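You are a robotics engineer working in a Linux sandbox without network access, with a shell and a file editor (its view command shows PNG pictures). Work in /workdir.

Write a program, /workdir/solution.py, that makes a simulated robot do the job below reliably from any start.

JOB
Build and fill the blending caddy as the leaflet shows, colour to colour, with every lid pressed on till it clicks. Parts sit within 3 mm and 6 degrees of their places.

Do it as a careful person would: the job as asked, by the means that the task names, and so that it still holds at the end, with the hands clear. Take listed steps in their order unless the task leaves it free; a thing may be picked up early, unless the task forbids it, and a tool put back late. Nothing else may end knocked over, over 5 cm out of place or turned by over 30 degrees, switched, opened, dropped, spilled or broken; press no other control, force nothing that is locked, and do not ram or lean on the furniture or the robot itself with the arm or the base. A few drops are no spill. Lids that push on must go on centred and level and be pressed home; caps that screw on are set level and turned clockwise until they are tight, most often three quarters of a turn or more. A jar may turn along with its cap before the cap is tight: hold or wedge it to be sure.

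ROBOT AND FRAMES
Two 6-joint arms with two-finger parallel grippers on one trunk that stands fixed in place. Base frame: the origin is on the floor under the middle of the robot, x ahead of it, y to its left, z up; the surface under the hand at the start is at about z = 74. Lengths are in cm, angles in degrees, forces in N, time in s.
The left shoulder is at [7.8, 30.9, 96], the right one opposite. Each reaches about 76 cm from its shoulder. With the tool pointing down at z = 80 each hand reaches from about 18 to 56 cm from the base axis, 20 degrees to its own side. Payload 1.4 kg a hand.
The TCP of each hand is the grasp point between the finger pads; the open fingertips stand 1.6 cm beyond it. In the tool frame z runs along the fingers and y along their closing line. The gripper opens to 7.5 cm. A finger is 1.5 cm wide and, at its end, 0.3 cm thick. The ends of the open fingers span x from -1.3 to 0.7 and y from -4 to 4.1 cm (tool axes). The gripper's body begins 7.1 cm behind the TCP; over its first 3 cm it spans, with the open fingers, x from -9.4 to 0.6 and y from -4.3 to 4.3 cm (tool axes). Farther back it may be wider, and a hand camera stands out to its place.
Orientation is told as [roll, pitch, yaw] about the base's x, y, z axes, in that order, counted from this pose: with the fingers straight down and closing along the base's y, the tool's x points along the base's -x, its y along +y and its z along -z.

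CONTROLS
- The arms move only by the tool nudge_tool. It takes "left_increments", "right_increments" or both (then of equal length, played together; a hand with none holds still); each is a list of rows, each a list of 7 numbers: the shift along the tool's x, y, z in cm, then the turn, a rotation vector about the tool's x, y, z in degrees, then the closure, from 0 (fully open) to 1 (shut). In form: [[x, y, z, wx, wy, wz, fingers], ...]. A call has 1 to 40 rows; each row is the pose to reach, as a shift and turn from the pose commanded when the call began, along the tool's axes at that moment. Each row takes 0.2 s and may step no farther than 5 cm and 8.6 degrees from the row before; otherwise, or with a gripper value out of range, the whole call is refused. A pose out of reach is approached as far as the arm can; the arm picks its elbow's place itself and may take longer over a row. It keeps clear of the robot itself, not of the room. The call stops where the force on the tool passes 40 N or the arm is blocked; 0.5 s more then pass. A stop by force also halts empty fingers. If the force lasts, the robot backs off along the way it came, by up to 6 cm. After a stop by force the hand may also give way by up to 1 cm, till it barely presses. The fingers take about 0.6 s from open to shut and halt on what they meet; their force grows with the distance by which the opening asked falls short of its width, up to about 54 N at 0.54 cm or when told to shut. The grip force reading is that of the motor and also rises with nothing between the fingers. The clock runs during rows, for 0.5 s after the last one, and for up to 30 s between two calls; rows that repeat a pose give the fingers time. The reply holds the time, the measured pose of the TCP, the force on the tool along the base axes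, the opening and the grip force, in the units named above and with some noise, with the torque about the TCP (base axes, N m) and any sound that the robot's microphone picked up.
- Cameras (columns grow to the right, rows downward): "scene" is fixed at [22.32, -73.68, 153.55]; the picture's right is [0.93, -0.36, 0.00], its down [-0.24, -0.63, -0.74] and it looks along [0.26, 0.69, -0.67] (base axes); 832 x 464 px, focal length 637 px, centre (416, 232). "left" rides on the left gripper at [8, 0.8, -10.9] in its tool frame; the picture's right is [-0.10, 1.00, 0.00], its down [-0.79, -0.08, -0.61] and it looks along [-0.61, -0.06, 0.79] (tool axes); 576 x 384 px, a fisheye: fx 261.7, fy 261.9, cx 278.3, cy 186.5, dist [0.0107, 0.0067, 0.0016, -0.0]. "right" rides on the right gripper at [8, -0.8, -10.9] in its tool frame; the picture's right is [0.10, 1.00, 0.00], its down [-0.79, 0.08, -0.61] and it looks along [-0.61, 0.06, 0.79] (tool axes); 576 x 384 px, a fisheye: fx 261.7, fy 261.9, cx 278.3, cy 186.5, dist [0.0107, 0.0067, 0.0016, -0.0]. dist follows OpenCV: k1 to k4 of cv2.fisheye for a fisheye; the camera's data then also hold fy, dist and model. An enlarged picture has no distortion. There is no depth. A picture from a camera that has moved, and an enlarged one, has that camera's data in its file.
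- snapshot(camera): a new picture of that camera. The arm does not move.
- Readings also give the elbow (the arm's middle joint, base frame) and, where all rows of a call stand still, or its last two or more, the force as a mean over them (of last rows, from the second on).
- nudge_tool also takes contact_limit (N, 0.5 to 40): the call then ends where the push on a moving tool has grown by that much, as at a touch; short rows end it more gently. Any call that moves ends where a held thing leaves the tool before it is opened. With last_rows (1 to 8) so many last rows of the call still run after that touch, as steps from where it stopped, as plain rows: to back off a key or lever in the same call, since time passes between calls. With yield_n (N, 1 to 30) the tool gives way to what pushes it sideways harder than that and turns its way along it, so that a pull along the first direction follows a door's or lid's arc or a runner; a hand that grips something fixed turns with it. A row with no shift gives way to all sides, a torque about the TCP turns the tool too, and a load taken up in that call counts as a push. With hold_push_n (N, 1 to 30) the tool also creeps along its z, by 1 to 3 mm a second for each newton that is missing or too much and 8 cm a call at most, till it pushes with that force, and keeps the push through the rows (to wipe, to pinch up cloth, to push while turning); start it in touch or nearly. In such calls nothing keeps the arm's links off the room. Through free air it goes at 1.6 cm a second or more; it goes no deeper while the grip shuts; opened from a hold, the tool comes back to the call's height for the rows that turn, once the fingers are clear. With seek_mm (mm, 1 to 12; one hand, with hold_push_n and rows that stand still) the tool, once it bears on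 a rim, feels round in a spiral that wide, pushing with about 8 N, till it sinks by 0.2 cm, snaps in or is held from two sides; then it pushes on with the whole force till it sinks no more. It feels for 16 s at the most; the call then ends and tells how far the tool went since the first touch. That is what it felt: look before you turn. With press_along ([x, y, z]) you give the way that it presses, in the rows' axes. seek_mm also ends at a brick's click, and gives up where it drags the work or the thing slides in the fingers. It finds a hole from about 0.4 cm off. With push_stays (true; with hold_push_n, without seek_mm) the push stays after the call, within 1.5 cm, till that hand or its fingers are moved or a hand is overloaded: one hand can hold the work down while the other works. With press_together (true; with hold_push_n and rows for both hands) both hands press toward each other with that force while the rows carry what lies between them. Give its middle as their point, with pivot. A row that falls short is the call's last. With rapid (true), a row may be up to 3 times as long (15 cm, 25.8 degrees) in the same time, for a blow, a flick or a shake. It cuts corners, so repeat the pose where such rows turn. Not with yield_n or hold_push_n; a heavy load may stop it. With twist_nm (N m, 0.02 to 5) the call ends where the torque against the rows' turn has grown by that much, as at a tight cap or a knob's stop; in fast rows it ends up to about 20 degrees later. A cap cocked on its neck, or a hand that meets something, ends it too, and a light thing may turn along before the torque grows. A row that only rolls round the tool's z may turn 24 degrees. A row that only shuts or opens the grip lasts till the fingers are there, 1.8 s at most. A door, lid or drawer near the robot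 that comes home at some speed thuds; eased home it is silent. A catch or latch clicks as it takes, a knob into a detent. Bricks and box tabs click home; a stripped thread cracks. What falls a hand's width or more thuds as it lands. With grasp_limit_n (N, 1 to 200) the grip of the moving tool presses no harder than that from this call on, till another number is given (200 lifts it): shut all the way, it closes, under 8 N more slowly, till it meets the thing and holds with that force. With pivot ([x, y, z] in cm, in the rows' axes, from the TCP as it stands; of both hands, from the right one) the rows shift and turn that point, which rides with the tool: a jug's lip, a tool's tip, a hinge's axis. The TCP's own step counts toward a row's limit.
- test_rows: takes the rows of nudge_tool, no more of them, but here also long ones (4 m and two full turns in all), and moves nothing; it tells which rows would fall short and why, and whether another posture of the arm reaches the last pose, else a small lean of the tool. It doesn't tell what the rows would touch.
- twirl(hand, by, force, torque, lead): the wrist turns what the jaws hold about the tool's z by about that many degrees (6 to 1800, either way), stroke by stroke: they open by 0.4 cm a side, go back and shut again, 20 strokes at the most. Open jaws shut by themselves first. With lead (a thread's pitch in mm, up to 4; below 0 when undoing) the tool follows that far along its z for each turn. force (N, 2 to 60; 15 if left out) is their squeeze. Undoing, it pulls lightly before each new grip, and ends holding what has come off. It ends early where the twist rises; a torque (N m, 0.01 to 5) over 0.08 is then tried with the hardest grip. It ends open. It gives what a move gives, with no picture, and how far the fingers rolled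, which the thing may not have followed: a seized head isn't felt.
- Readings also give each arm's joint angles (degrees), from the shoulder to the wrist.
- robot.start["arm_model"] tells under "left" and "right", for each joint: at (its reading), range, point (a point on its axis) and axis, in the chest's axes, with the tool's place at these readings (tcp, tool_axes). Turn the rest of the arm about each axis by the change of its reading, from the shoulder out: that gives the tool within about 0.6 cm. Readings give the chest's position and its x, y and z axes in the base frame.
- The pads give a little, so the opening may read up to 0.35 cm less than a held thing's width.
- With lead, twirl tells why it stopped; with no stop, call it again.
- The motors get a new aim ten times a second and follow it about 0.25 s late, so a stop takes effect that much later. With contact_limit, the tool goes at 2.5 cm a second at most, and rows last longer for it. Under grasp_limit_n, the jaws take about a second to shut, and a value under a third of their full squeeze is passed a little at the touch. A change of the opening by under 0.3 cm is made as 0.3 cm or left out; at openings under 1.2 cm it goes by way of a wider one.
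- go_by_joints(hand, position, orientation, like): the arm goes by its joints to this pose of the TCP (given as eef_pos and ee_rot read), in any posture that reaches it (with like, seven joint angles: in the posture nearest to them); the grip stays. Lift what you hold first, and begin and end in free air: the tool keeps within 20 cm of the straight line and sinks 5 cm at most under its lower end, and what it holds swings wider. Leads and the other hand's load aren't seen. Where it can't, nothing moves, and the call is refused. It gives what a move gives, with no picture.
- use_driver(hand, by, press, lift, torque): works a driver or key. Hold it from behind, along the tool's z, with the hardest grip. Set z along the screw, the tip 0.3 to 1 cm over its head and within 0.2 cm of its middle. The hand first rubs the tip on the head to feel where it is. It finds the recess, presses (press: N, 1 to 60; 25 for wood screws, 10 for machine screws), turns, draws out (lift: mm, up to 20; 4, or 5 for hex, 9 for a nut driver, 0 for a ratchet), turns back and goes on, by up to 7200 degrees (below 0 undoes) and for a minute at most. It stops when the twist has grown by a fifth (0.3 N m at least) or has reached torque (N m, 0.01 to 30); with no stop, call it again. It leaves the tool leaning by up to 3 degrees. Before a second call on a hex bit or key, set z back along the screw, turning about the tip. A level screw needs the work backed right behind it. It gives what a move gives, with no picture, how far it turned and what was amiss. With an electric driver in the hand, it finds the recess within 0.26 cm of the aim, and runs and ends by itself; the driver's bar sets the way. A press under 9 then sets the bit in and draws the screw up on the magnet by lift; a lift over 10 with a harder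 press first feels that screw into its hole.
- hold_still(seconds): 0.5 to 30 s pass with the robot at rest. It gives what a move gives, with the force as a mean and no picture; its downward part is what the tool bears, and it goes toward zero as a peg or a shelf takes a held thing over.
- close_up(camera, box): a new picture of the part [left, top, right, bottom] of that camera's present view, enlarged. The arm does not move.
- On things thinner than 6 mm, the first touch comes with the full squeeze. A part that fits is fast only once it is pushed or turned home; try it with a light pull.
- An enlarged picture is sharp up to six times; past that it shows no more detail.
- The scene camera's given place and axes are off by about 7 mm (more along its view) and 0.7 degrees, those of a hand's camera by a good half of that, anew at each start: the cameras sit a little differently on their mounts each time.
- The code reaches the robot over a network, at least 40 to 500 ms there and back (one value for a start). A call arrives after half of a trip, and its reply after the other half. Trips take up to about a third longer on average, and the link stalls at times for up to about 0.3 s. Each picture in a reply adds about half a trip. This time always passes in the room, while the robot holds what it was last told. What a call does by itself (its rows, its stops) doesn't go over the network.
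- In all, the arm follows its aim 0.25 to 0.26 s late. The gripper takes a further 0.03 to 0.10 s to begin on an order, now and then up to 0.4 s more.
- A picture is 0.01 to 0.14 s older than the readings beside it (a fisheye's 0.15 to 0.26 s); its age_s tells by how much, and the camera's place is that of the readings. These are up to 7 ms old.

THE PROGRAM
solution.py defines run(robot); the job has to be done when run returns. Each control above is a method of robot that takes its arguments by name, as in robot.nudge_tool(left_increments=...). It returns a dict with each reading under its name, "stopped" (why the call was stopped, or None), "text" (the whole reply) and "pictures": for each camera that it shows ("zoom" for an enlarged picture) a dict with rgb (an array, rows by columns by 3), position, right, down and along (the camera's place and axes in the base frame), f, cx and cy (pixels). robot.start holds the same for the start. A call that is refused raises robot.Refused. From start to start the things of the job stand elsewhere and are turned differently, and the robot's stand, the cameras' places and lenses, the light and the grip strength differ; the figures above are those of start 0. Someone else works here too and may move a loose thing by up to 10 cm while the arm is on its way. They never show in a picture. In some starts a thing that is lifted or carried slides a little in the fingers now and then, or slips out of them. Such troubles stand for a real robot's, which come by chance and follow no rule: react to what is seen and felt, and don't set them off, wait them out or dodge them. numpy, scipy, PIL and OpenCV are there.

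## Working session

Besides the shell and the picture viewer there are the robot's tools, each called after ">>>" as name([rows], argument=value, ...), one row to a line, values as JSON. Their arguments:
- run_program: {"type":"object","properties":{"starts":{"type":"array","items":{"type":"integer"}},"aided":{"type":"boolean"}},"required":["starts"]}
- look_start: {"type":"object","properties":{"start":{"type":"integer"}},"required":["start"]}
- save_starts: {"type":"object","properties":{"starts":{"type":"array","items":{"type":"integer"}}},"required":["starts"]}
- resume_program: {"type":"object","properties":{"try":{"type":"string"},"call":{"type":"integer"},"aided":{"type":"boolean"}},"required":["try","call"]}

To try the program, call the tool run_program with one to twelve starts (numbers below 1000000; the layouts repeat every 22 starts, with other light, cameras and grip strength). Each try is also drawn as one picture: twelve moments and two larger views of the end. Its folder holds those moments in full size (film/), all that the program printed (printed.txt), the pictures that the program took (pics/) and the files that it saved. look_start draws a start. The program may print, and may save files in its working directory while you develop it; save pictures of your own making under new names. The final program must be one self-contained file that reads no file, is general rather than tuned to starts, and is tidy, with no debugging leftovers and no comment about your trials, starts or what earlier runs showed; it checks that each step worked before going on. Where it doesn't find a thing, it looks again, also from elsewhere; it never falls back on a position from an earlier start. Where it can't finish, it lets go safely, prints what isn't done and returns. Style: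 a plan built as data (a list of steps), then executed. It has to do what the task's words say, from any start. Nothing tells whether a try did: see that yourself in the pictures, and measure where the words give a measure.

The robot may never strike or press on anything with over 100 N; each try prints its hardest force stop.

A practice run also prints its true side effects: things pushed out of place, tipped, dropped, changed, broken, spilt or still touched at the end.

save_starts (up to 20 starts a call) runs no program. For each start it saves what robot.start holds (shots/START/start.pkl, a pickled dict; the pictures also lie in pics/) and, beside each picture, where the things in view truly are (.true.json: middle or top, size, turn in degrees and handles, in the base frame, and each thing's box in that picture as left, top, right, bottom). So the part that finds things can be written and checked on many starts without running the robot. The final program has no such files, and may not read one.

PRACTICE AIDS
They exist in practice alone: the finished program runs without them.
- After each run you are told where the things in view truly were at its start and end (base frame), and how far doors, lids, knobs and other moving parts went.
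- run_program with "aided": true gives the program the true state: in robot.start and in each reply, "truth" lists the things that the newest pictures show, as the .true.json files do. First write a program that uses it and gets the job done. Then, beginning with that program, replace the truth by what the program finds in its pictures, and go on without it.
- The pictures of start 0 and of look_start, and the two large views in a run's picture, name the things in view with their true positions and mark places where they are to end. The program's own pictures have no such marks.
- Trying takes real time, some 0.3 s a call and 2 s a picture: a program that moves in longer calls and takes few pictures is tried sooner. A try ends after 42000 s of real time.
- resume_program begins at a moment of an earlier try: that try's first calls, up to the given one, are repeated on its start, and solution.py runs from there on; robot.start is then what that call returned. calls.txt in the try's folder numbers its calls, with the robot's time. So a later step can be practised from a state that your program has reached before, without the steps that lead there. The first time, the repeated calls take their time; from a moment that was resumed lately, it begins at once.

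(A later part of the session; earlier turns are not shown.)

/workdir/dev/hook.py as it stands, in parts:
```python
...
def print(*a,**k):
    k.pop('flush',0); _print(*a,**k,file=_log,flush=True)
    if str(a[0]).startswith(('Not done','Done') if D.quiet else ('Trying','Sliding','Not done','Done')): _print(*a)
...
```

>>> run_program(starts=[16,17,18,19,20,21,45,46,47,49,50,53], aided=false)

```text
start 16: the program ran to its end; ended at 1517 s after 883 calls; force stops 0; side effects: none; picture: runs/026_start16/film.png
truly, at the start (base frame, cm): caddy base middle [50.9, 5.5, 75.0], turned 38.0 degrees; pink ink cube middle [59.3, 32.4, 75.9], turned -48.0 degrees; pink mini blender middle [56.9, -31.5, 80.0], turned -106.0 degrees; orange ink cube middle [36.2, 40.1, 75.7], turned 133.0 degrees; orange mini blender middle [60.6, -18.2, 80.0], turned -106.0 degrees; yellow ink cube middle [57.5, 38.8, 75.9], turned -82.0 degrees; yellow mini blender middle [55.7, -35.9, 80.0], turned -106.0 degrees; teal ink cube middle [50.1, 32.2, 75.9], turned -4.0 degrees; teal mini blender middle [59.4, -22.6, 80.0], turned -106.0 degrees; purple ink cube middle [42.2, 36.6, 75.9], turned -174.0 degrees; purple mini blender middle [58.1, -27.1, 80.0], turned -106.0 degrees; wooden upright middle [51.1, -18.9, 79.3], turned -106.0 degrees; wooden upright middle [47.9, -30.4, 79.3], turned -106.0 degrees; tool rail middle [41.5, -22.4, 76.2], turned -106.0 degrees; pink lid middle [58.7, 26.8, 75.4], turned -89.0 degrees; orange lid middle [50.7, 26.1, 75.4], turned -81.0 degrees
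truly, at the end (base frame, cm): caddy base middle [32.4, -3.2, 75.0], turned 57.0 degrees; pink ink cube middle [30.3, -11.8, 76.4], turned -123.0 degrees; pink mini blender middle [25.2, -8.4, 81.8], turned -69.0 degrees; orange ink cube middle [32.6, -8.3, 76.4], turned 148.0 degrees; orange mini blender middle [27.5, -4.9, 81.8], turned -78.0 degrees; yellow ink cube middle [34.9, -4.8, 76.4], turned -123.0 degrees; yellow mini blender middle [29.7, -1.3, 81.8], turned -55.0 degrees; teal ink cube middle [37.1, -1.2, 76.4], turned -33.0 degrees; teal mini blender middle [31.8, 2.1, 81.8], turned -64.0 degrees; purple ink cube middle [39.4, 2.3, 76.5], turned 147.0 degrees; purple mini blender middle [34.2, 5.7, 81.8], turned -81.0 degrees; wooden upright middle [23.6, -10.9, 79.1], turned -123.0 degrees; wooden upright middle [35.7, 8.0, 79.1], turned -123.0 degrees; tool rail middle [29.7, -1.4, 82.8], turned -122.0 degrees; pink lid middle [30.3, -11.8, 77.4], turned -123.0 degrees; orange lid middle [32.6, -8.3, 77.4], turned -122.0 degrees
Trying to press the yellow lid on: the base is not where it was.
Trying to press the purple lid on: the base is not where it was.
Done: the caddy is built and filled.

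start 17: the program ran to its end; ended at 1817 s after 862 calls; force stops 0; side effects: none; picture: runs/026_start17/film.png
truly, at the start (base frame, cm): caddy base middle [50.7, 10.6, 75.0], turned -159.0 degrees; pink ink cube middle [39.1, 26.6, 75.9], turned -6.0 degrees; pink mini blender middle [57.2, -29.5, 80.0], turned -98.0 degrees; orange ink cube middle [33.6, 41.5, 75.0], turned 109.0 degrees; orange mini blender middle [59.3, -15.8, 80.0], turned -98.0 degrees; yellow ink cube middle [61.1, 37.2, 75.7], turned -60.0 degrees; yellow mini blender middle [56.5, -34.0, 80.0], turned -98.0 degrees; teal ink cube middle [37.8, 32.3, 75.9], turned 92.0 degrees; teal mini blender middle [58.6, -20.4, 80.0], turned -98.0 degrees; purple ink cube middle [50.7, 38.3, 75.9], turned -81.0 degrees; purple mini blender middle [57.9, -24.9, 80.0], turned -98.0 degrees; wooden upright middle [49.9, -17.7, 79.3], turned -98.0 degrees; wooden upright middle [48.1, -29.5, 79.3], turned -98.0 degrees; tool rail middle [40.8, -22.4, 76.2], turned -98.0 degrees; pink lid middle [58.9, 25.1, 75.4], turned 54.0 degrees; orange lid middle [36.3, 48.2, 75.1], turned -43.0 degrees
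truly, at the end (base frame, cm): caddy base middle [38.8, 0.7, 75.0], turned -178.0 degrees; pink ink cube middle [47.1, 3.8, 76.4], turned 2.0 degrees; pink mini blender middle [47.4, -2.2, 81.8], turned -75.0 degrees; orange ink cube middle [42.9, 3.7, 76.4], turned 92.0 degrees; orange mini blender middle [43.1, -2.3, 81.8], turned -52.0 degrees; yellow ink cube middle [38.7, 3.5, 76.4], turned -88.0 degrees; yellow mini blender middle [39.0, -2.4, 81.8], turned -75.0 degrees; teal ink cube middle [34.5, 3.5, 76.4], turned 1.0 degrees; teal mini blender middle [34.8, -2.6, 81.8], turned -73.0 degrees; purple ink cube middle [30.3, 3.3, 76.4], turned -178.0 degrees; purple mini blender middle [30.5, -2.6, 81.8], turned -43.0 degrees; wooden upright middle [50.0, -2.3, 79.1], turned -178.0 degrees; wooden upright middle [27.7, -2.9, 79.1], turned 2.0 degrees; tool rail middle [38.9, -2.5, 82.8], turned -178.0 degrees; pink lid middle [47.1, 3.8, 77.4], turned 91.0 degrees; orange lid middle [42.9, 3.7, 77.4], turned -88.0 degrees
Trying to press the orange lid on: stopped in row 21 (left hand): the held thing left the tool; the commanded pose is now the measured one.
Done: the caddy is built and filled.

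start 18: the program ran to its end; ended at 1391 s after 808 calls; force stops 0; side effects: none; picture: runs/026_start18/film.png
truly, at the start (base frame, cm): caddy base middle [54.8, 12.6, 75.0], turned -91.0 degrees; pink ink cube middle [48.0, 37.3, 75.9], turned -86.0 degrees; pink mini blender middle [57.3, -22.3, 80.0], turned -97.0 degrees; orange ink cube middle [53.2, 48.9, 75.9], turned -108.0 degrees; orange mini blender middle [59.0, -8.7, 80.0], turned -97.0 degrees; yellow ink cube middle [56.0, 43.3, 75.9], turned -88.0 degrees; yellow mini blender middle [56.7, -26.9, 80.0], turned -97.0 degrees; teal ink cube middle [35.0, 28.5, 75.6], turned 90.0 degrees; teal mini blender middle [58.4, -13.2, 80.0], turned -97.0 degrees; purple ink cube middle [48.0, 43.3, 75.9], turned -83.0 degrees; purple mini blender middle [57.9, -17.8, 80.0], turned -97.0 degrees; wooden upright middle [49.7, -10.7, 79.3], turned -97.0 degrees; wooden upright middle [48.2, -22.6, 79.3], turned -97.0 degrees; tool rail middle [40.7, -15.6, 76.2], turned -97.0 degrees; pink lid middle [60.7, 29.1, 75.1], turned -1.0 degrees; orange lid middle [48.0, 31.3, 75.4], turned -87.0 degrees
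truly, at the end (base frame, cm): caddy base middle [33.0, 11.2, 75.0], turned -91.0 degrees; pink ink cube middle [30.2, 19.6, 76.4], turned -91.0 degrees; pink mini blender middle [36.5, 19.7, 81.8], turned -45.0 degrees; orange ink cube middle [30.1, 15.5, 76.4], turned 179.0 degrees; orange mini blender middle [36.5, 15.4, 81.8], turned -23.0 degrees; yellow ink cube middle [30.1, 11.3, 76.4], turned 179.0 degrees; yellow mini blender middle [36.4, 11.3, 81.8], turned -45.0 degrees; teal ink cube middle [30.0, 7.0, 76.4], turned -1.0 degrees; teal mini blender middle [36.2, 7.1, 81.8], turned -69.0 degrees; purple ink cube middle [30.0, 2.8, 76.4], turned 179.0 degrees; purple mini blender middle [36.1, 2.8, 81.8], turned -75.0 degrees; wooden upright middle [36.5, 22.4, 79.1], turned -91.0 degrees; wooden upright middle [36.2, 0.0, 79.1], turned -91.0 degrees; tool rail middle [36.4, 11.2, 82.8], turned -91.0 degrees; pink lid middle [30.2, 19.6, 77.4], turned -90.0 degrees; orange lid middle [30.1, 15.5, 77.4], turned -91.0 degrees
Sliding the base: the base is not where it was.
Trying to hang the orange blender in the rail: the orange blender sits awry.
Done: the caddy is built and filled.

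start 19: the program ran to its end; ended at 1814 s after 975 calls; force stops 0; side effects: none; picture: runs/026_start19/film.png
truly, at the start (base frame, cm): caddy base middle [43.1, 2.0, 75.0], turned -98.0 degrees; pink ink cube middle [35.7, 27.4, 75.9], turned 59.0 degrees; pink mini blender middle [46.2, -34.9, 80.0], turned -102.0 degrees; orange ink cube middle [22.8, 33.0, 75.0], turned -53.0 degrees; orange mini blender middle [49.1, -21.4, 80.0], turned -102.0 degrees; yellow ink cube middle [51.2, 35.0, 75.6], turned -94.0 degrees; yellow mini blender middle [45.2, -39.4, 80.0], turned -102.0 degrees; teal ink cube middle [38.7, 42.6, 75.9], turned -98.0 degrees; teal mini blender middle [48.1, -25.9, 80.0], turned -102.0 degrees; purple ink cube middle [35.8, 36.6, 75.9], turned 49.0 degrees; purple mini blender middle [47.1, -30.4, 80.0], turned -102.0 degrees; wooden upright middle [39.6, -22.6, 79.3], turned -102.0 degrees; wooden upright middle [37.1, -34.4, 79.3], turned -102.0 degrees; tool rail middle [30.2, -26.8, 76.2], turned -102.0 degrees; pink lid middle [49.4, 19.8, 75.4], turned 144.0 degrees; orange lid middle [31.8, 42.5, 75.4], turned -139.0 degrees
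truly, at the end (base frame, cm): caddy base middle [30.8, 1.2, 75.0], turned -87.0 degrees; pink ink cube middle [27.5, 9.5, 76.4], turned 3.0 degrees; pink mini blender middle [33.6, 9.7, 81.8], turned -24.0 degrees; orange ink cube middle [27.7, 5.3, 76.4], turned 3.0 degrees; orange mini blender middle [34.0, 5.6, 81.8], turned -46.0 degrees; yellow ink cube middle [27.9, 1.0, 76.4], turned -177.0 degrees; yellow mini blender middle [34.1, 1.5, 81.8], turned -68.0 degrees; teal ink cube middle [28.1, -3.1, 76.4], turned -177.0 degrees; teal mini blender middle [34.4, -2.7, 81.8], turned -83.0 degrees; purple ink cube middle [28.4, -7.3, 76.4], turned -87.0 degrees; purple mini blender middle [34.5, -6.9, 81.8], turned -77.0 degrees; wooden upright middle [33.6, 12.6, 79.1], turned -87.0 degrees; wooden upright middle [34.7, -9.8, 79.1], turned -87.0 degrees; tool rail middle [34.1, 1.4, 82.8], turned -87.0 degrees; pink lid middle [27.5, 9.5, 77.4], turned 93.0 degrees; orange lid middle [27.7, 5.3, 77.4], turned 93.0 degrees
Trying to lay the rail on the uprights: the rail sits awry.
Trying to hang the orange blender in the rail: the orange blender sits awry.
Done: the caddy is built and filled.

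start 20: the program ran to its end; ended at 1360 s after 776 calls; force stops 0; side effects: none; picture: runs/026_start20/film.png
truly, at the start (base frame, cm): caddy base middle [47.7, 10.6, 75.0], turned -91.0 degrees; pink ink cube middle [43.0, 37.3, 75.9], turned -86.0 degrees; pink mini blender middle [51.5, -20.9, 80.0], turned -90.0 degrees; orange ink cube middle [31.2, 49.8, 75.9], turned 148.0 degrees; orange mini blender middle [51.5, -7.1, 80.0], turned -90.0 degrees; yellow ink cube middle [43.3, 50.4, 75.9], turned 145.0 degrees; yellow mini blender middle [51.5, -25.5, 80.0], turned -90.0 degrees; teal ink cube middle [29.6, 28.9, 75.5], turned 176.0 degrees; teal mini blender middle [51.5, -11.7, 80.0], turned -90.0 degrees; purple ink cube middle [43.0, 43.3, 75.9], turned -83.0 degrees; purple mini blender middle [51.5, -16.3, 80.0], turned -90.0 degrees; wooden upright middle [42.5, -10.3, 79.3], turned -90.0 degrees; wooden upright middle [42.5, -22.3, 79.3], turned -90.0 degrees; tool rail middle [34.2, -16.3, 76.2], turned -90.0 degrees; pink lid middle [55.3, 31.4, 75.4], turned 61.0 degrees; orange lid middle [48.5, 30.1, 75.4], turned -41.0 degrees
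truly, at the end (base frame, cm): caddy base middle [30.4, 11.1, 75.0], turned -88.0 degrees; pink ink cube middle [27.2, 19.4, 76.4], turned -88.0 degrees; pink mini blender middle [33.6, 19.8, 81.8], turned -29.0 degrees; orange ink cube middle [27.4, 15.2, 76.4], turned 92.0 degrees; orange mini blender middle [33.7, 15.6, 81.8], turned -59.0 degrees; yellow ink cube middle [27.5, 11.0, 76.4], turned 2.0 degrees; yellow mini blender middle [33.9, 11.4, 81.8], turned -52.0 degrees; teal ink cube middle [27.7, 6.7, 76.4], turned 2.0 degrees; teal mini blender middle [34.0, 7.2, 81.8], turned -74.0 degrees; purple ink cube middle [27.8, 2.6, 76.4], turned -178.0 degrees; purple mini blender middle [34.1, 3.0, 81.8], turned -59.0 degrees; wooden upright middle [34.2, 0.1, 79.1], turned -88.0 degrees; wooden upright middle [33.3, 22.4, 79.1], turned -88.0 degrees; tool rail middle [33.8, 11.3, 82.8], turned -88.0 degrees; pink lid middle [27.2, 19.4, 77.4], turned 2.0 degrees; orange lid middle [27.4, 15.2, 77.4], turned -87.0 degrees
Done: the caddy is built and filled.

start 21: the program ran to its end; ended at 1437 s after 791 calls; force stops 0; side effects: none; picture: runs/026_start21/film.png
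truly, at the start (base frame, cm): caddy base middle [44.8, 9.8, 75.0], turned 8.0 degrees; pink ink cube middle [54.3, 48.5, 75.9], turned 167.0 degrees; pink mini blender middle [52.3, -27.0, 80.0], turned -97.0 degrees; orange ink cube middle [24.9, 44.5, 75.0], turned 102.0 degrees; orange mini blender middle [54.1, -13.3, 80.0], turned -97.0 degrees; yellow ink cube middle [52.0, 30.3, 75.9], turned 21.0 degrees; yellow mini blender middle [51.7, -31.6, 80.0], turned -97.0 degrees; teal ink cube middle [35.0, 31.3, 75.9], turned -93.0 degrees; teal mini blender middle [53.5, -17.9, 80.0], turned -97.0 degrees; purple ink cube middle [42.5, 46.3, 75.9], turned 20.0 degrees; purple mini blender middle [52.9, -22.5, 80.0], turned -97.0 degrees; wooden upright middle [44.7, -15.4, 79.3], turned -97.0 degrees; wooden upright middle [43.2, -27.3, 79.3], turned -97.0 degrees; tool rail middle [35.7, -20.3, 76.2], turned -97.0 degrees; pink lid middle [32.8, 53.5, 75.2], turned -73.0 degrees; orange lid middle [45.1, 32.2, 75.4], turned -16.0 degrees
truly, at the end (base frame, cm): caddy base middle [36.6, 2.3, 75.0], turned -11.0 degrees; pink ink cube middle [27.8, 1.0, 76.4], turned 79.0 degrees; pink mini blender middle [28.9, 7.4, 81.8], turned -46.0 degrees; orange ink cube middle [31.8, 0.2, 76.4], turned -11.0 degrees; orange mini blender middle [33.1, 6.5, 81.8], turned -84.0 degrees; yellow ink cube middle [36.0, -0.6, 76.4], turned -11.0 degrees; yellow mini blender middle [37.3, 5.7, 81.8], turned -62.0 degrees; teal ink cube middle [40.2, -1.4, 76.4], turned -101.0 degrees; teal mini blender middle [41.4, 4.9, 81.8], turned -78.0 degrees; purple ink cube middle [44.2, -2.1, 76.4], turned -11.0 degrees; purple mini blender middle [45.5, 4.1, 81.8], turned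 -64.0 degrees; wooden upright middle [48.2, 3.4, 79.1], turned -11.0 degrees; wooden upright middle [26.2, 7.8, 79.1], turned -11.0 degrees; tool rail middle [37.2, 5.6, 82.8], turned 169.0 degrees; pink lid middle [27.8, 1.0, 77.4], turned 169.0 degrees; orange lid middle [31.8, 0.2, 77.4], turned -12.0 degrees
Done: the caddy is built and filled.

start 45: the program ran to its end; ended at 1622 s after 896 calls; force stops 0; side effects: none; picture: runs/026_start45/film.png
truly, at the start (base frame, cm): caddy base middle [50.0, 13.2, 75.0], turned -160.0 degrees; pink ink cube middle [46.7, 37.0, 75.9], turned 12.0 degrees; pink mini blender middle [57.5, -19.5, 80.0], turned -99.0 degrees; orange ink cube middle [50.0, 43.6, 75.9], turned -133.0 degrees; orange mini blender middle [59.7, -5.9, 80.0], turned -99.0 degrees; yellow ink cube middle [60.9, 42.1, 75.9], turned -110.0 degrees; yellow mini blender middle [56.7, -24.1, 80.0], turned -99.0 degrees; teal ink cube middle [41.8, 30.7, 75.9], turned -14.0 degrees; teal mini blender middle [59.0, -10.4, 80.0], turned -99.0 degrees; purple ink cube middle [39.7, 39.6, 75.9], turned -75.0 degrees; purple mini blender middle [58.2, -15.0, 80.0], turned -99.0 degrees; wooden upright middle [50.3, -7.6, 79.3], turned -99.0 degrees; wooden upright middle [48.4, -19.4, 79.3], turned -99.0 degrees; tool rail middle [41.2, -12.1, 76.2], turned -99.0 degrees; pink lid middle [56.7, 31.0, 75.4], turned -97.0 degrees; orange lid middle [58.7, 47.8, 75.4], turned 96.0 degrees
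truly, at the end (base frame, cm): caddy base middle [38.9, 9.3, 75.0], turned -179.0 degrees; pink ink cube middle [47.3, 12.2, 76.4], turned 1.0 degrees; pink mini blender middle [47.6, 6.1, 81.8], turned -60.0 degrees; orange ink cube middle [43.1, 12.1, 76.4], turned -180.0 degrees; orange mini blender middle [43.4, 6.1, 81.8], turned -84.0 degrees; yellow ink cube middle [38.9, 12.1, 76.4], turned -89.0 degrees; yellow mini blender middle [39.1, 6.1, 81.8], turned -61.0 degrees; teal ink cube middle [34.8, 12.2, 76.4], turned 1.0 degrees; teal mini blender middle [35.0, 6.1, 81.8], turned -67.0 degrees; purple ink cube middle [30.6, 12.0, 76.4], turned -89.0 degrees; purple mini blender middle [30.6, 6.0, 81.8], turned -98.0 degrees; wooden upright middle [27.8, 5.9, 79.1], turned 1.0 degrees; wooden upright middle [50.2, 6.1, 79.1], turned -179.0 degrees; tool rail middle [39.1, 6.0, 82.8], turned -179.0 degrees; pink lid middle [47.3, 12.2, 77.4], turned -89.0 degrees; orange lid middle [43.1, 12.1, 77.4], turned 90.0 degrees
Trying to lay the rail on the uprights: the rail sits awry.
Trying to hang the purple blender in the rail: the purple blender sits awry.
Done: the caddy is built and filled.

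start 46: the program ran to its end; ended at 1417 s after 824 calls; force stops 0; side effects: none; picture: runs/026_start46/film.png
truly, at the start (base frame, cm): caddy base middle [51.7, 4.9, 75.0], turned -158.0 degrees; pink ink cube middle [34.9, 21.9, 75.5], turned -57.0 degrees; pink mini blender middle [57.5, -27.4, 80.0], turned -96.0 degrees; orange ink cube middle [50.6, 44.6, 75.9], turned -141.0 degrees; orange mini blender middle [59.0, -13.7, 80.0], turned -96.0 degrees; yellow ink cube middle [55.9, 34.1, 75.9], turned -177.0 degrees; yellow mini blender middle [57.0, -32.0, 80.0], turned -96.0 degrees; teal ink cube middle [43.1, 47.0, 75.9], turned -129.0 degrees; teal mini blender middle [58.5, -18.2, 80.0], turned -96.0 degrees; purple ink cube middle [45.0, 36.5, 75.9], turned 147.0 degrees; purple mini blender middle [58.0, -22.8, 80.0], turned -96.0 degrees; wooden upright middle [49.7, -15.9, 79.3], turned -96.0 degrees; wooden upright middle [48.4, -27.8, 79.3], turned -96.0 degrees; tool rail middle [40.8, -20.9, 76.2], turned -96.0 degrees; pink lid middle [56.0, 26.3, 75.4], turned -95.0 degrees; orange lid middle [43.5, 25.4, 75.4], turned -58.0 degrees
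truly, at the end (base frame, cm): caddy base middle [38.9, 0.4, 75.0], turned -178.0 degrees; pink ink cube middle [47.1, 3.7, 76.4], turned 3.0 degrees; pink mini blender middle [47.5, -2.4, 81.8], turned -46.0 degrees; orange ink cube middle [43.0, 3.5, 76.4], turned -178.0 degrees; orange mini blender middle [43.4, -2.6, 81.8], turned -53.0 degrees; yellow ink cube middle [38.7, 3.3, 76.4], turned -88.0 degrees; yellow mini blender middle [39.1, -2.8, 81.8], turned -38.0 degrees; teal ink cube middle [34.6, 3.1, 76.4], turned 92.0 degrees; teal mini blender middle [35.0, -2.9, 81.8], turned -61.0 degrees; purple ink cube middle [30.3, 3.0, 76.4], turned 2.0 degrees; purple mini blender middle [30.7, -3.1, 81.8], turned -45.0 degrees; wooden upright middle [50.2, -2.4, 79.1], turned -178.0 degrees; wooden upright middle [27.8, -3.3, 79.1], turned 2.0 degrees; tool rail middle [39.1, -2.8, 82.8], turned -178.0 degrees; pink lid middle [47.1, 3.7, 77.4], turned -87.0 degrees; orange lid middle [43.0, 3.5, 77.4], turned -87.0 degrees
Done: the caddy is built and filled.

start 47: the program ran to its end; ended at 1702 s after 889 calls; force stops 1, the hardest at 46 N; side effects: none; picture: runs/026_start47/film.png
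truly, at the start (base frame, cm): caddy base middle [50.3, 6.2, 75.0], turned 158.0 degrees; pink ink cube middle [43.2, 32.1, 75.9], turned -63.0 degrees; pink mini blender middle [55.0, -29.9, 80.0], turned -103.0 degrees; orange ink cube middle [41.0, 40.7, 75.9], turned -110.0 degrees; orange mini blender middle [58.1, -16.5, 80.0], turned -103.0 degrees; yellow ink cube middle [51.4, 47.1, 75.9], turned -3.0 degrees; yellow mini blender middle [53.9, -34.4, 80.0], turned -103.0 degrees; teal ink cube middle [50.6, 29.3, 75.9], turned 155.0 degrees; teal mini blender middle [57.0, -21.0, 80.0], turned -103.0 degrees; purple ink cube middle [54.8, 39.1, 75.9], turned -21.0 degrees; purple mini blender middle [56.0, -25.5, 80.0], turned -103.0 degrees; wooden upright middle [48.6, -17.6, 79.3], turned -103.0 degrees; wooden upright middle [45.9, -29.3, 79.3], turned -103.0 degrees; tool rail middle [39.1, -21.6, 76.2], turned -103.0 degrees; pink lid middle [35.8, 31.7, 75.4], turned 151.0 degrees; orange lid middle [50.3, 23.5, 75.4], turned 79.0 degrees
truly, at the end (base frame, cm): caddy base middle [40.3, 7.0, 75.0], turned 143.0 degrees; pink ink cube middle [48.8, 4.3, 76.4], turned -127.0 degrees; pink mini blender middle [45.1, -0.4, 81.8], turned -52.0 degrees; orange ink cube middle [45.4, 6.8, 76.4], turned -127.0 degrees; orange mini blender middle [41.8, 2.0, 81.8], turned -91.0 degrees; yellow ink cube middle [42.1, 9.3, 76.4], turned -37.0 degrees; yellow mini blender middle [38.4, 4.4, 81.8], turned -55.0 degrees; teal ink cube middle [38.7, 11.8, 76.4], turned 143.0 degrees; teal mini blender middle [35.1, 7.1, 81.8], turned -55.0 degrees; purple ink cube middle [35.4, 14.3, 76.4], turned -37.0 degrees; purple mini blender middle [31.7, 9.6,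 81.8], turned -45.0 degrees; wooden upright middle [29.4, 11.2, 79.1], turned -37.0 degrees; wooden upright middle [47.3, -2.3, 79.1], turned -37.0 degrees; tool rail middle [38.4, 4.5, 82.8], turned 143.0 degrees; pink lid middle [48.8, 4.3, 77.4], turned 53.0 degrees; orange lid middle [45.4, 6.8, 77.4], turned 53.0 degrees
Sliding the base: stopped in row 3 (left hand): the force on the tool passed its limit at 46 N (the readings are from after the stop); the commanded pose is now the measured one.
Sliding the base: the base is not where it was.
Sliding the base: the base is not where it was.
Done: the caddy is built and filled.

start 49: the program ran to its end; ended at 1454 s after 801 calls; force stops 0; side effects: none; picture: runs/026_start49/film.png
truly, at the start (base frame, cm): caddy base middle [39.7, 11.2, 75.0], turned -86.0 degrees; pink ink cube middle [31.9, 32.1, 75.9], turned -50.0 degrees; pink mini blender middle [45.8, -28.2, 80.0], turned -105.0 degrees; orange ink cube middle [26.3, 43.6, 75.9], turned 69.0 degrees; orange mini blender middle [49.4, -14.9, 80.0], turned -105.0 degrees; yellow ink cube middle [39.6, 35.1, 75.9], turned 71.0 degrees; yellow mini blender middle [44.6, -32.6, 80.0], turned -105.0 degrees; teal ink cube middle [36.6, 51.5, 75.9], turned 101.0 degrees; teal mini blender middle [48.2, -19.3, 80.0], turned -105.0 degrees; purple ink cube middle [35.6, 40.8, 75.9], turned 63.0 degrees; purple mini blender middle [47.0, -23.8, 80.0], turned -105.0 degrees; wooden upright middle [39.9, -15.6, 79.3], turned -105.0 degrees; wooden upright middle [36.8, -27.2, 79.3], turned -105.0 degrees; tool rail middle [30.3, -19.2, 76.2], turned -105.0 degrees; pink lid middle [50.3, 31.7, 75.4], turned -147.0 degrees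; orange lid middle [42.5, 27.9, 75.4], turned 84.0 degrees
truly, at the end (base frame, cm): caddy base middle [29.3, 8.1, 75.0], turned -87.0 degrees; pink ink cube middle [26.1, 16.4, 76.4], turned -88.0 degrees; pink mini blender middle [32.3, 16.8, 81.8], turned -19.0 degrees; orange ink cube middle [26.2, 12.2, 76.4], turned 3.0 degrees; orange mini blender middle [32.5, 12.5, 81.8], turned -70.0 degrees; yellow ink cube middle [26.4, 8.0, 76.4], turned 3.0 degrees; yellow mini blender middle [32.6, 8.4, 81.8], turned -33.0 degrees; teal ink cube middle [26.6, 3.7, 76.4], turned 3.0 degrees; teal mini blender middle [32.8, 4.1, 81.8], turned -79.0 degrees; purple ink cube middle [26.8, -0.4, 76.4], turned -87.0 degrees; purple mini blender middle [32.9, -0.1, 81.8], turned -57.0 degrees; wooden upright middle [32.1, 19.5, 79.1], turned -87.0 degrees; wooden upright middle [33.1, -2.9, 79.1], turned -87.0 degrees; tool rail middle [32.6, 8.3, 82.8], turned -88.0 degrees; pink lid middle [26.1, 16.4, 77.4], turned 93.0 degrees; orange lid middle [26.2, 12.2, 77.4], turned 3.0 degrees
Trying to press the yellow lid on: stopped in row 5 (left hand): the held thing left the tool; the commanded pose is now the measured one.
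Done: the caddy is built and filled.

start 50: the program ran to its end; ended at 1405 s after 779 calls; force stops 0; side effects: none; picture: runs/026_start50/film.png
truly, at the start (base frame, cm): caddy base middle [48.7, 11.6, 75.0], turned -90.0 degrees; pink ink cube middle [43.0, 37.3, 75.9], turned -86.0 degrees; pink mini blender middle [51.5, -20.9, 80.0], turned -90.0 degrees; orange ink cube middle [30.1, 49.5, 75.7], turned 121.0 degrees; orange mini blender middle [51.5, -7.1, 80.0], turned -90.0 degrees; yellow ink cube middle [42.0, 31.7, 75.9], turned -83.0 degrees; yellow mini blender middle [51.5, -25.5, 80.0], turned -90.0 degrees; teal ink cube middle [55.9, 35.6, 75.7], turned 45.0 degrees; teal mini blender middle [51.5, -11.7, 80.0], turned -90.0 degrees; purple ink cube middle [40.4, 44.7, 75.9], turned -110.0 degrees; purple mini blender middle [51.5, -16.3, 80.0], turned -90.0 degrees; wooden upright middle [42.5, -10.3, 79.3], turned -90.0 degrees; wooden upright middle [42.5, -22.3, 79.3], turned -90.0 degrees; tool rail middle [34.2, -16.3, 76.2], turned -90.0 degrees; pink lid middle [53.8, 28.9, 75.4], turned 137.0 degrees; orange lid middle [31.5, 27.4, 75.1], turned 166.0 degrees
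truly, at the end (base frame, cm): caddy base middle [28.5, 10.4, 75.0], turned -85.0 degrees; pink ink cube middle [24.9, 18.4, 76.4], turned -85.0 degrees; pink mini blender middle [31.1, 19.2, 81.8], turned -49.0 degrees; orange ink cube middle [25.2, 14.3, 76.4], turned 5.0 degrees; orange mini blender middle [31.3, 14.9, 81.8], turned -57.0 degrees; yellow ink cube middle [25.6, 10.2, 76.4], turned -175.0 degrees; yellow mini blender middle [31.8, 10.7, 81.8], turned -33.0 degrees; teal ink cube middle [26.0, 6.0, 76.4], turned -85.0 degrees; teal mini blender middle [32.2, 6.5, 81.8], turned -42.0 degrees; purple ink cube middle [26.4, 1.7, 76.4], turned 95.0 degrees; purple mini blender middle [32.5, 2.3, 81.8], turned -56.0 degrees; wooden upright middle [32.8, -0.4, 79.1], turned -85.0 degrees; wooden upright middle [30.8, 21.9, 79.1], turned -85.0 degrees; tool rail middle [31.8, 10.7, 82.8], turned -85.0 degrees; pink lid middle [24.9, 18.4, 77.4], turned -175.0 degrees; orange lid middle [25.2, 14.3, 77.4], turned 95.0 degrees
Done: the caddy is built and filled.

start 53: the program ran to its end; ended at 1352 s after 808 calls; force stops 0; side effects: none; picture: runs/026_start53/film.png
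truly, at the start (base frame, cm): caddy base middle [50.9, -1.8, 75.0], turned -165.0 degrees; pink ink cube middle [45.4, 17.3, 75.9], turned 2.0 degrees; pink mini blender middle [54.9, -44.1, 80.0], turned -109.0 degrees; orange ink cube middle [43.8, 33.2, 75.9], turned -23.0 degrees; orange mini blender middle [59.3, -31.0, 80.0], turned -109.0 degrees; yellow ink cube middle [60.2, 23.0, 75.5], turned -93.0 degrees; yellow mini blender middle [53.4, -48.4, 80.0], turned -109.0 degrees; teal ink cube middle [38.6, 16.0, 75.9], turned -95.0 degrees; teal mini blender middle [57.9, -35.3, 80.0], turned -109.0 degrees; purple ink cube middle [54.3, 26.4, 75.9], turned 82.0 degrees; purple mini blender middle [56.4, -39.7, 80.0], turned -109.0 degrees; wooden upright middle [49.8, -31.1, 79.3], turned -109.0 degrees; wooden upright middle [45.9, -42.5, 79.3], turned -109.0 degrees; tool rail middle [40.0, -34.1, 76.2], turned -109.0 degrees; pink lid middle [53.7, 12.9, 75.4], turned 172.0 degrees; orange lid middle [59.7, 29.9, 75.2], turned -91.0 degrees
truly, at the end (base frame, cm): caddy base middle [38.3, -0.7, 75.0], turned -178.0 degrees; pink ink cube middle [46.6, 2.5, 76.4], turned 2.0 degrees; pink mini blender middle [47.0, -3.4, 81.8], turned -63.0 degrees; orange ink cube middle [42.3, 2.3, 76.4], turned 2.0 degrees; orange mini blender middle [42.7, -3.7, 81.8], turned -85.0 degrees; yellow ink cube middle [38.2, 2.2, 76.4], turned -87.0 degrees; yellow mini blender middle [38.5, -4.0, 81.8], turned -46.0 degrees; teal ink cube middle [34.0, 2.0, 76.4], turned -87.0 degrees; teal mini blender middle [34.4, -4.0, 81.8], turned -62.0 degrees; purple ink cube middle [29.8, 1.8, 76.4], turned 2.0 degrees; purple mini blender middle [30.0, -4.3, 81.8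], turned -55.0 degrees; wooden upright middle [49.6, -3.5, 79.1], turned -178.0 degrees; wooden upright middle [27.2, -4.4, 79.1], turned 2.0 degrees; tool rail middle [38.5, -3.9, 82.8], turned -178.0 degrees; pink lid middle [46.6, 2.5, 77.4], turned -178.0 degrees; orange lid middle [42.3, 2.3, 77.4], turned -88.0 degrees
Done: the caddy is built and filled.
```

```bash
cd /workdir; ls runs/026_start16 runs/026_start16/film; head -c 600 runs/026_start16/calls.txt; echo; grep -c -i snap runs/026_*/calls.txt; python -c "
import cv2;print(cv2.imread('runs/026_start16/film.png').shape)"
```

```text
runs/026_start16:
calls.txt
film
film.png
pics
printed.txt
solution.py

runs/026_start16/film:
00_0s.png
01_74s.png
02_113s.png
03_174s.png
04_244s.png
05_373s.png
06_513s.png
07_750s.png
08_876s.png
09_1082s.png
10_1275s.png
11_1517s.png
1 2.5 s nudge_tool
2 4.9 s nudge_tool
3 6.9 s nudge_tool
4 7.0 s close_up
5 9.7 s nudge_tool
6 9.8 s close_up
7 12.7 s nudge_tool
8 12.8 s close_up
9 13.0 s close_up
10 15.9 s nudge_tool
11 16.0 s close_up
12 18.4 s nudge_tool
13 18.6 s close_up
14 22.0 s nudge_tool
15 24.0 s nudge_tool
16 24.1 s close_up
17 26.8 s nudge_tool
18 26.9 s close_up
19 29.8 s nudge_tool
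20 29.9 s close_up
21 30.0 s close_up
22 32.9 s nudge_tool
23 33.0 s close_up
24 35.5 s nudge_tool
25 35.6 s close_up
26 39.1 s nudge_tool
27 68.5 s nudge_tool
28 74.3 s nudge_tool
29 74.4 s close_up
30 76.3 s nudge_tool
31 77.9 s n
runs/026_start16/calls.txt:0
runs/026_start17/calls.txt:0
runs/026_start18/calls.txt:0
runs/026_start19/calls.txt:0
runs/026_start20/calls.txt:0
runs/026_start21/calls.txt:0
runs/026_start45/calls.txt:0
runs/026_start46/calls.txt:0
runs/026_start47/calls.txt:0
runs/026_start49/calls.txt:0
runs/026_start50/calls.txt:0
runs/026_start53/calls.txt:0
(1000, 1280, 3)
```

View /workdir/runs/026_start16/film.png

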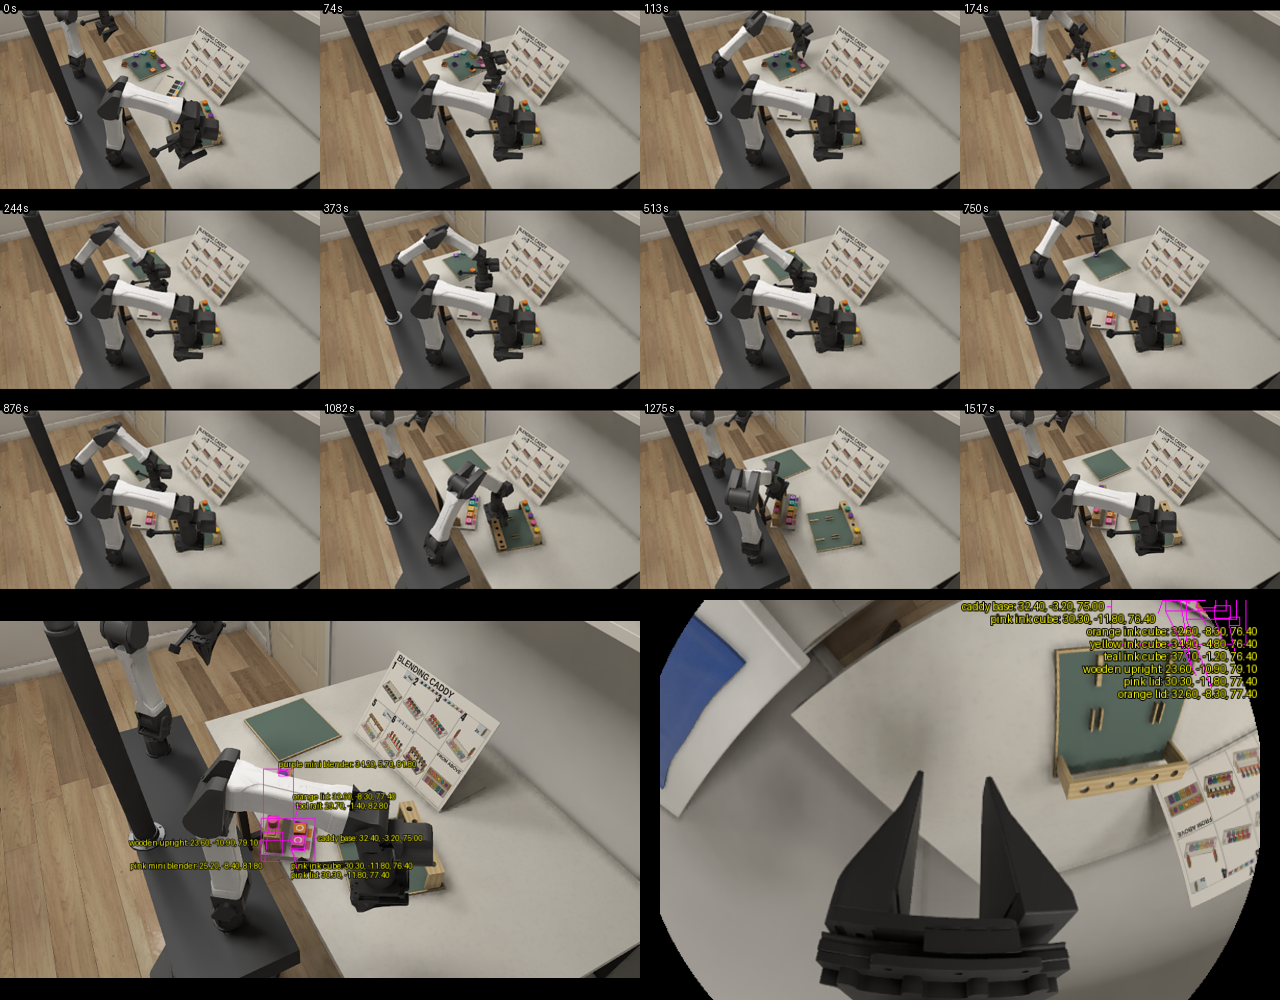

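```bash
cd /workdir; ls runs/026_start16/pics | tail -4; ls runs/026_start16/pics | wc -l; cat > dev/ends.py <<'E'
import sys,glob,cv2,numpy as np
ims=[]
for d in sorted(glob.glob(f'/workdir/runs/{sys.argv[1]}_*'),key=lambda d:int(d.split('start')[-1])):
    f=sorted(glob.glob(d+'/pics/*zoom*.png')+glob.glob(d+'/pics/*zoom*.jpg'),key=lambda p:(len(p),p))[-int(sys.argv[2]) if len(sys.argv)>2 else -1]
    im=cv2.resize(cv2.imread(f),(480,480),interpolation=cv2.INTER_AREA); cv2.putText(im,d.split('start')[-1],(5,24),0,.8,(0,255,255),2); ims.append(im)
while len(ims)%4: ims.append(ims[0]*0)
cv2.imwrite('/workdir/dev/t.png',np.vstack([np.hstack(ims[k:k+4]) for k in range(0,len(ims),4)]))
E
python dev/ends.py 026
```

```text
941_zoom.json
941_zoom.png
944_zoom.json
944_zoom.png
296
```

View /workdir/dev/t.png

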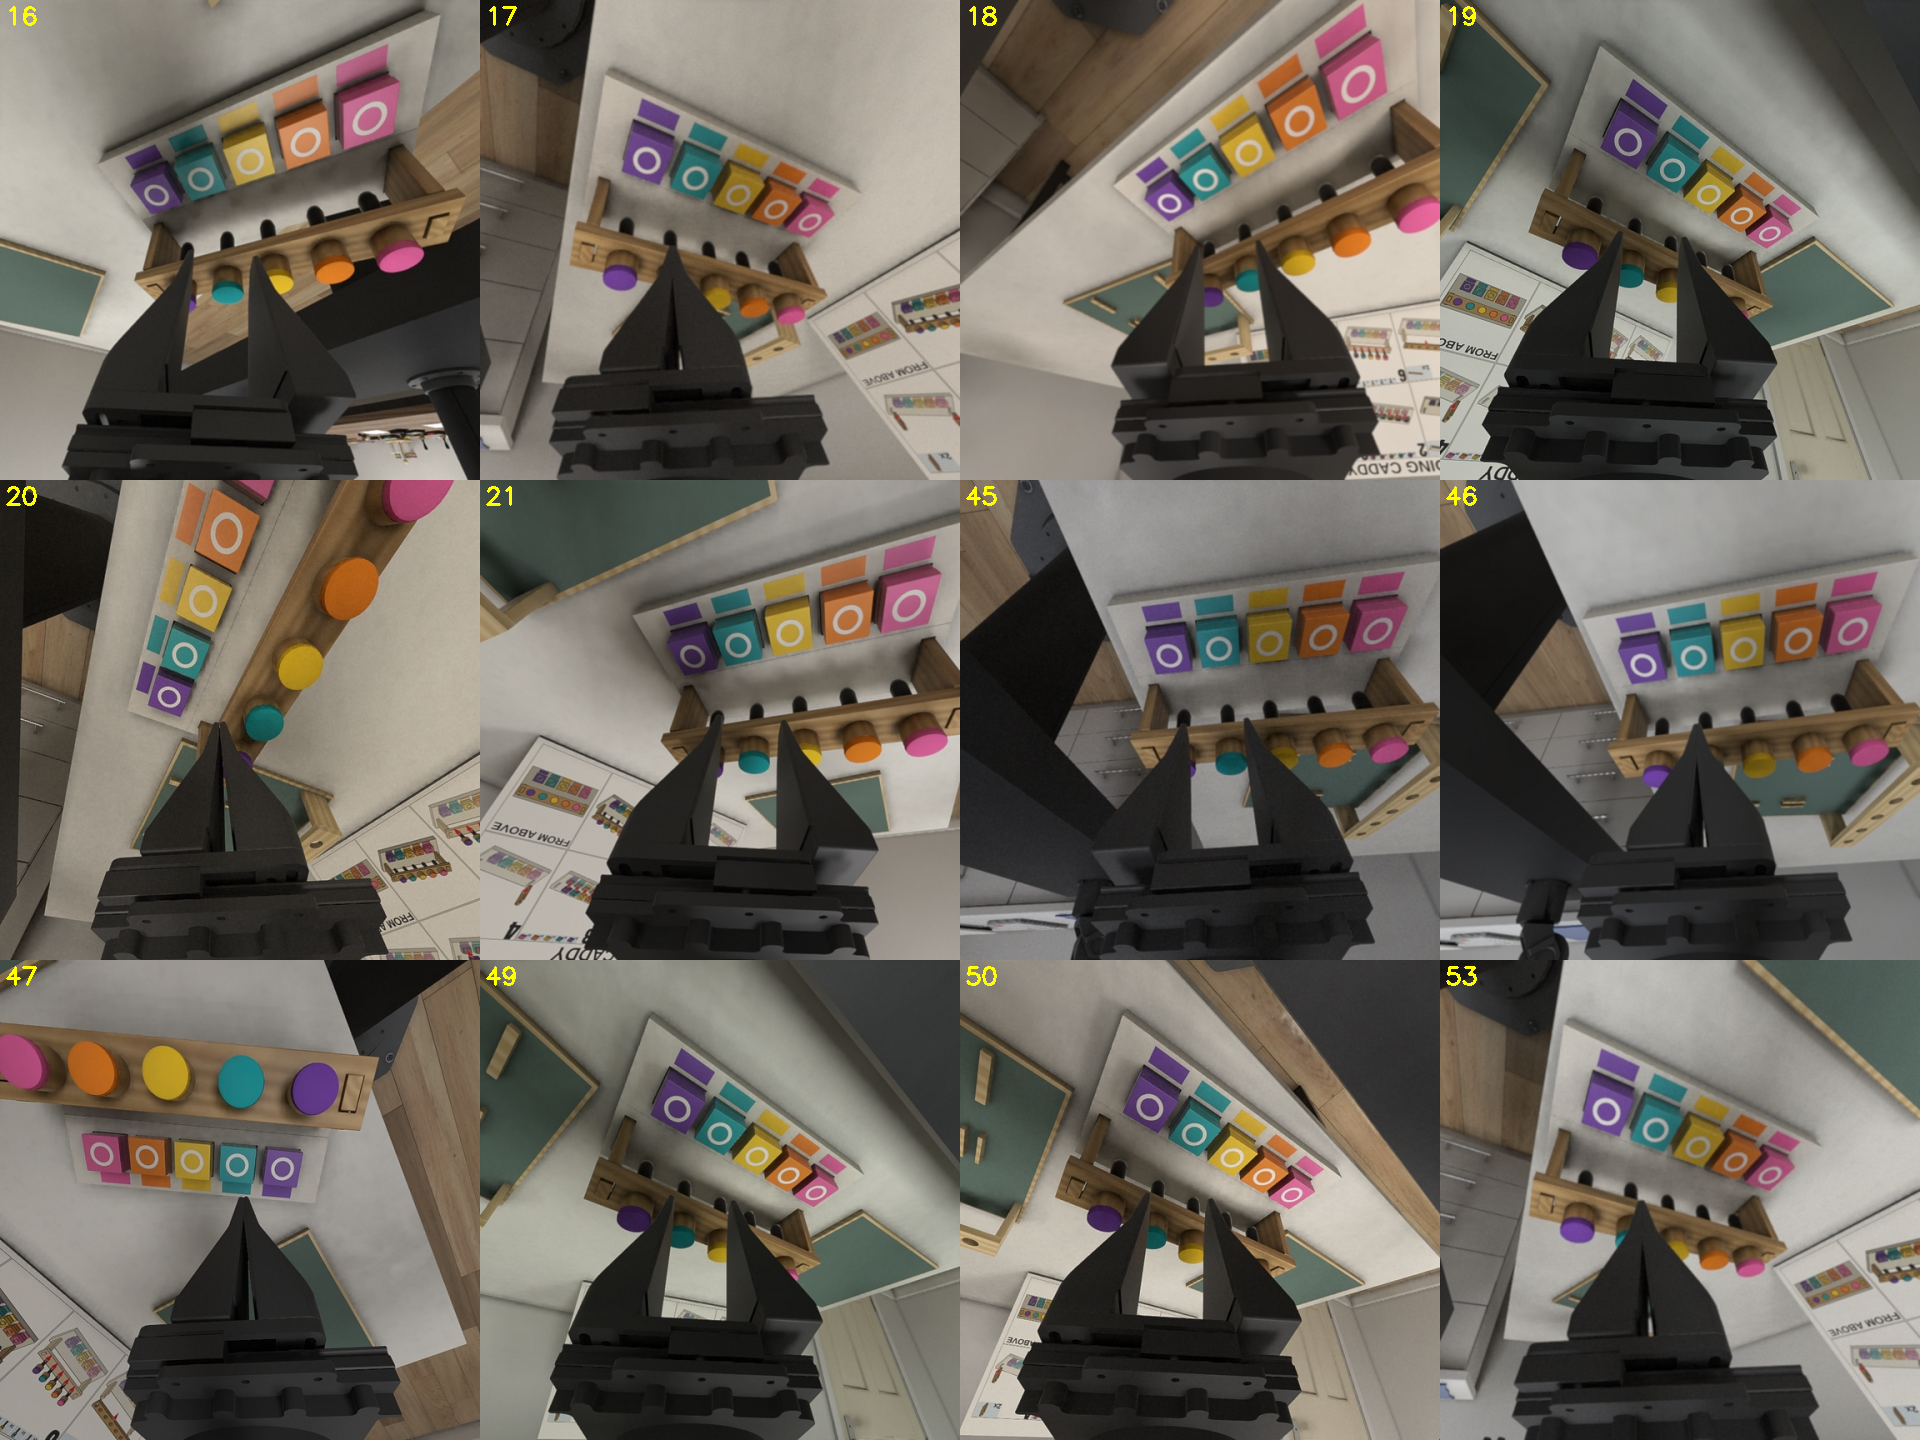

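```bash
cd /workdir; cat > dev/pics.py <<'E'
import sys,glob,cv2,numpy as np
d=sys.argv[1]; S=int(sys.argv[2]); n=int(sys.argv[3]); F=sorted(glob.glob(f'/workdir/runs/{d}/pics/*zoom.png'),key=lambda p:(len(p),p)); ims=[]
idx=[]
for a in sys.argv[4:]:
    idx+=list(range(len(F)))[slice(*[int(x) if x else None for x in a.split(':')])] if ':' in a else [int(a)]
for k in idx:
    im=cv2.resize(cv2.imread(F[k]),(S,S),interpolation=cv2.INTER_AREA); cv2.putText(im,f'{k}',(3,18),0,.6,(0,255,255),2); ims.append(im)
while len(ims)%n: ims.append(ims[0]*0)
cv2.imwrite('/workdir/dev/t.png',np.vstack([np.hstack(ims[k:k+n]) for k in range(0,len(ims),n)])); print(len(F))
E
python dev/pics.py 026_start47 300 5 12:22; cp dev/t.png dev/t1.png; python - <<'E'
import cv2,numpy as np,glob
F=sorted(glob.glob('/workdir/runs/026_start16/film/*'))
ims=[cv2.imread(F[k])[100:400,200:600] for k in (0,2,3,5,7,10)]
cv2.imwrite('/workdir/dev/t2.png',np.vstack([np.hstack(ims[:3]),np.hstack(ims[3:])]))
E
```

```text
148
```

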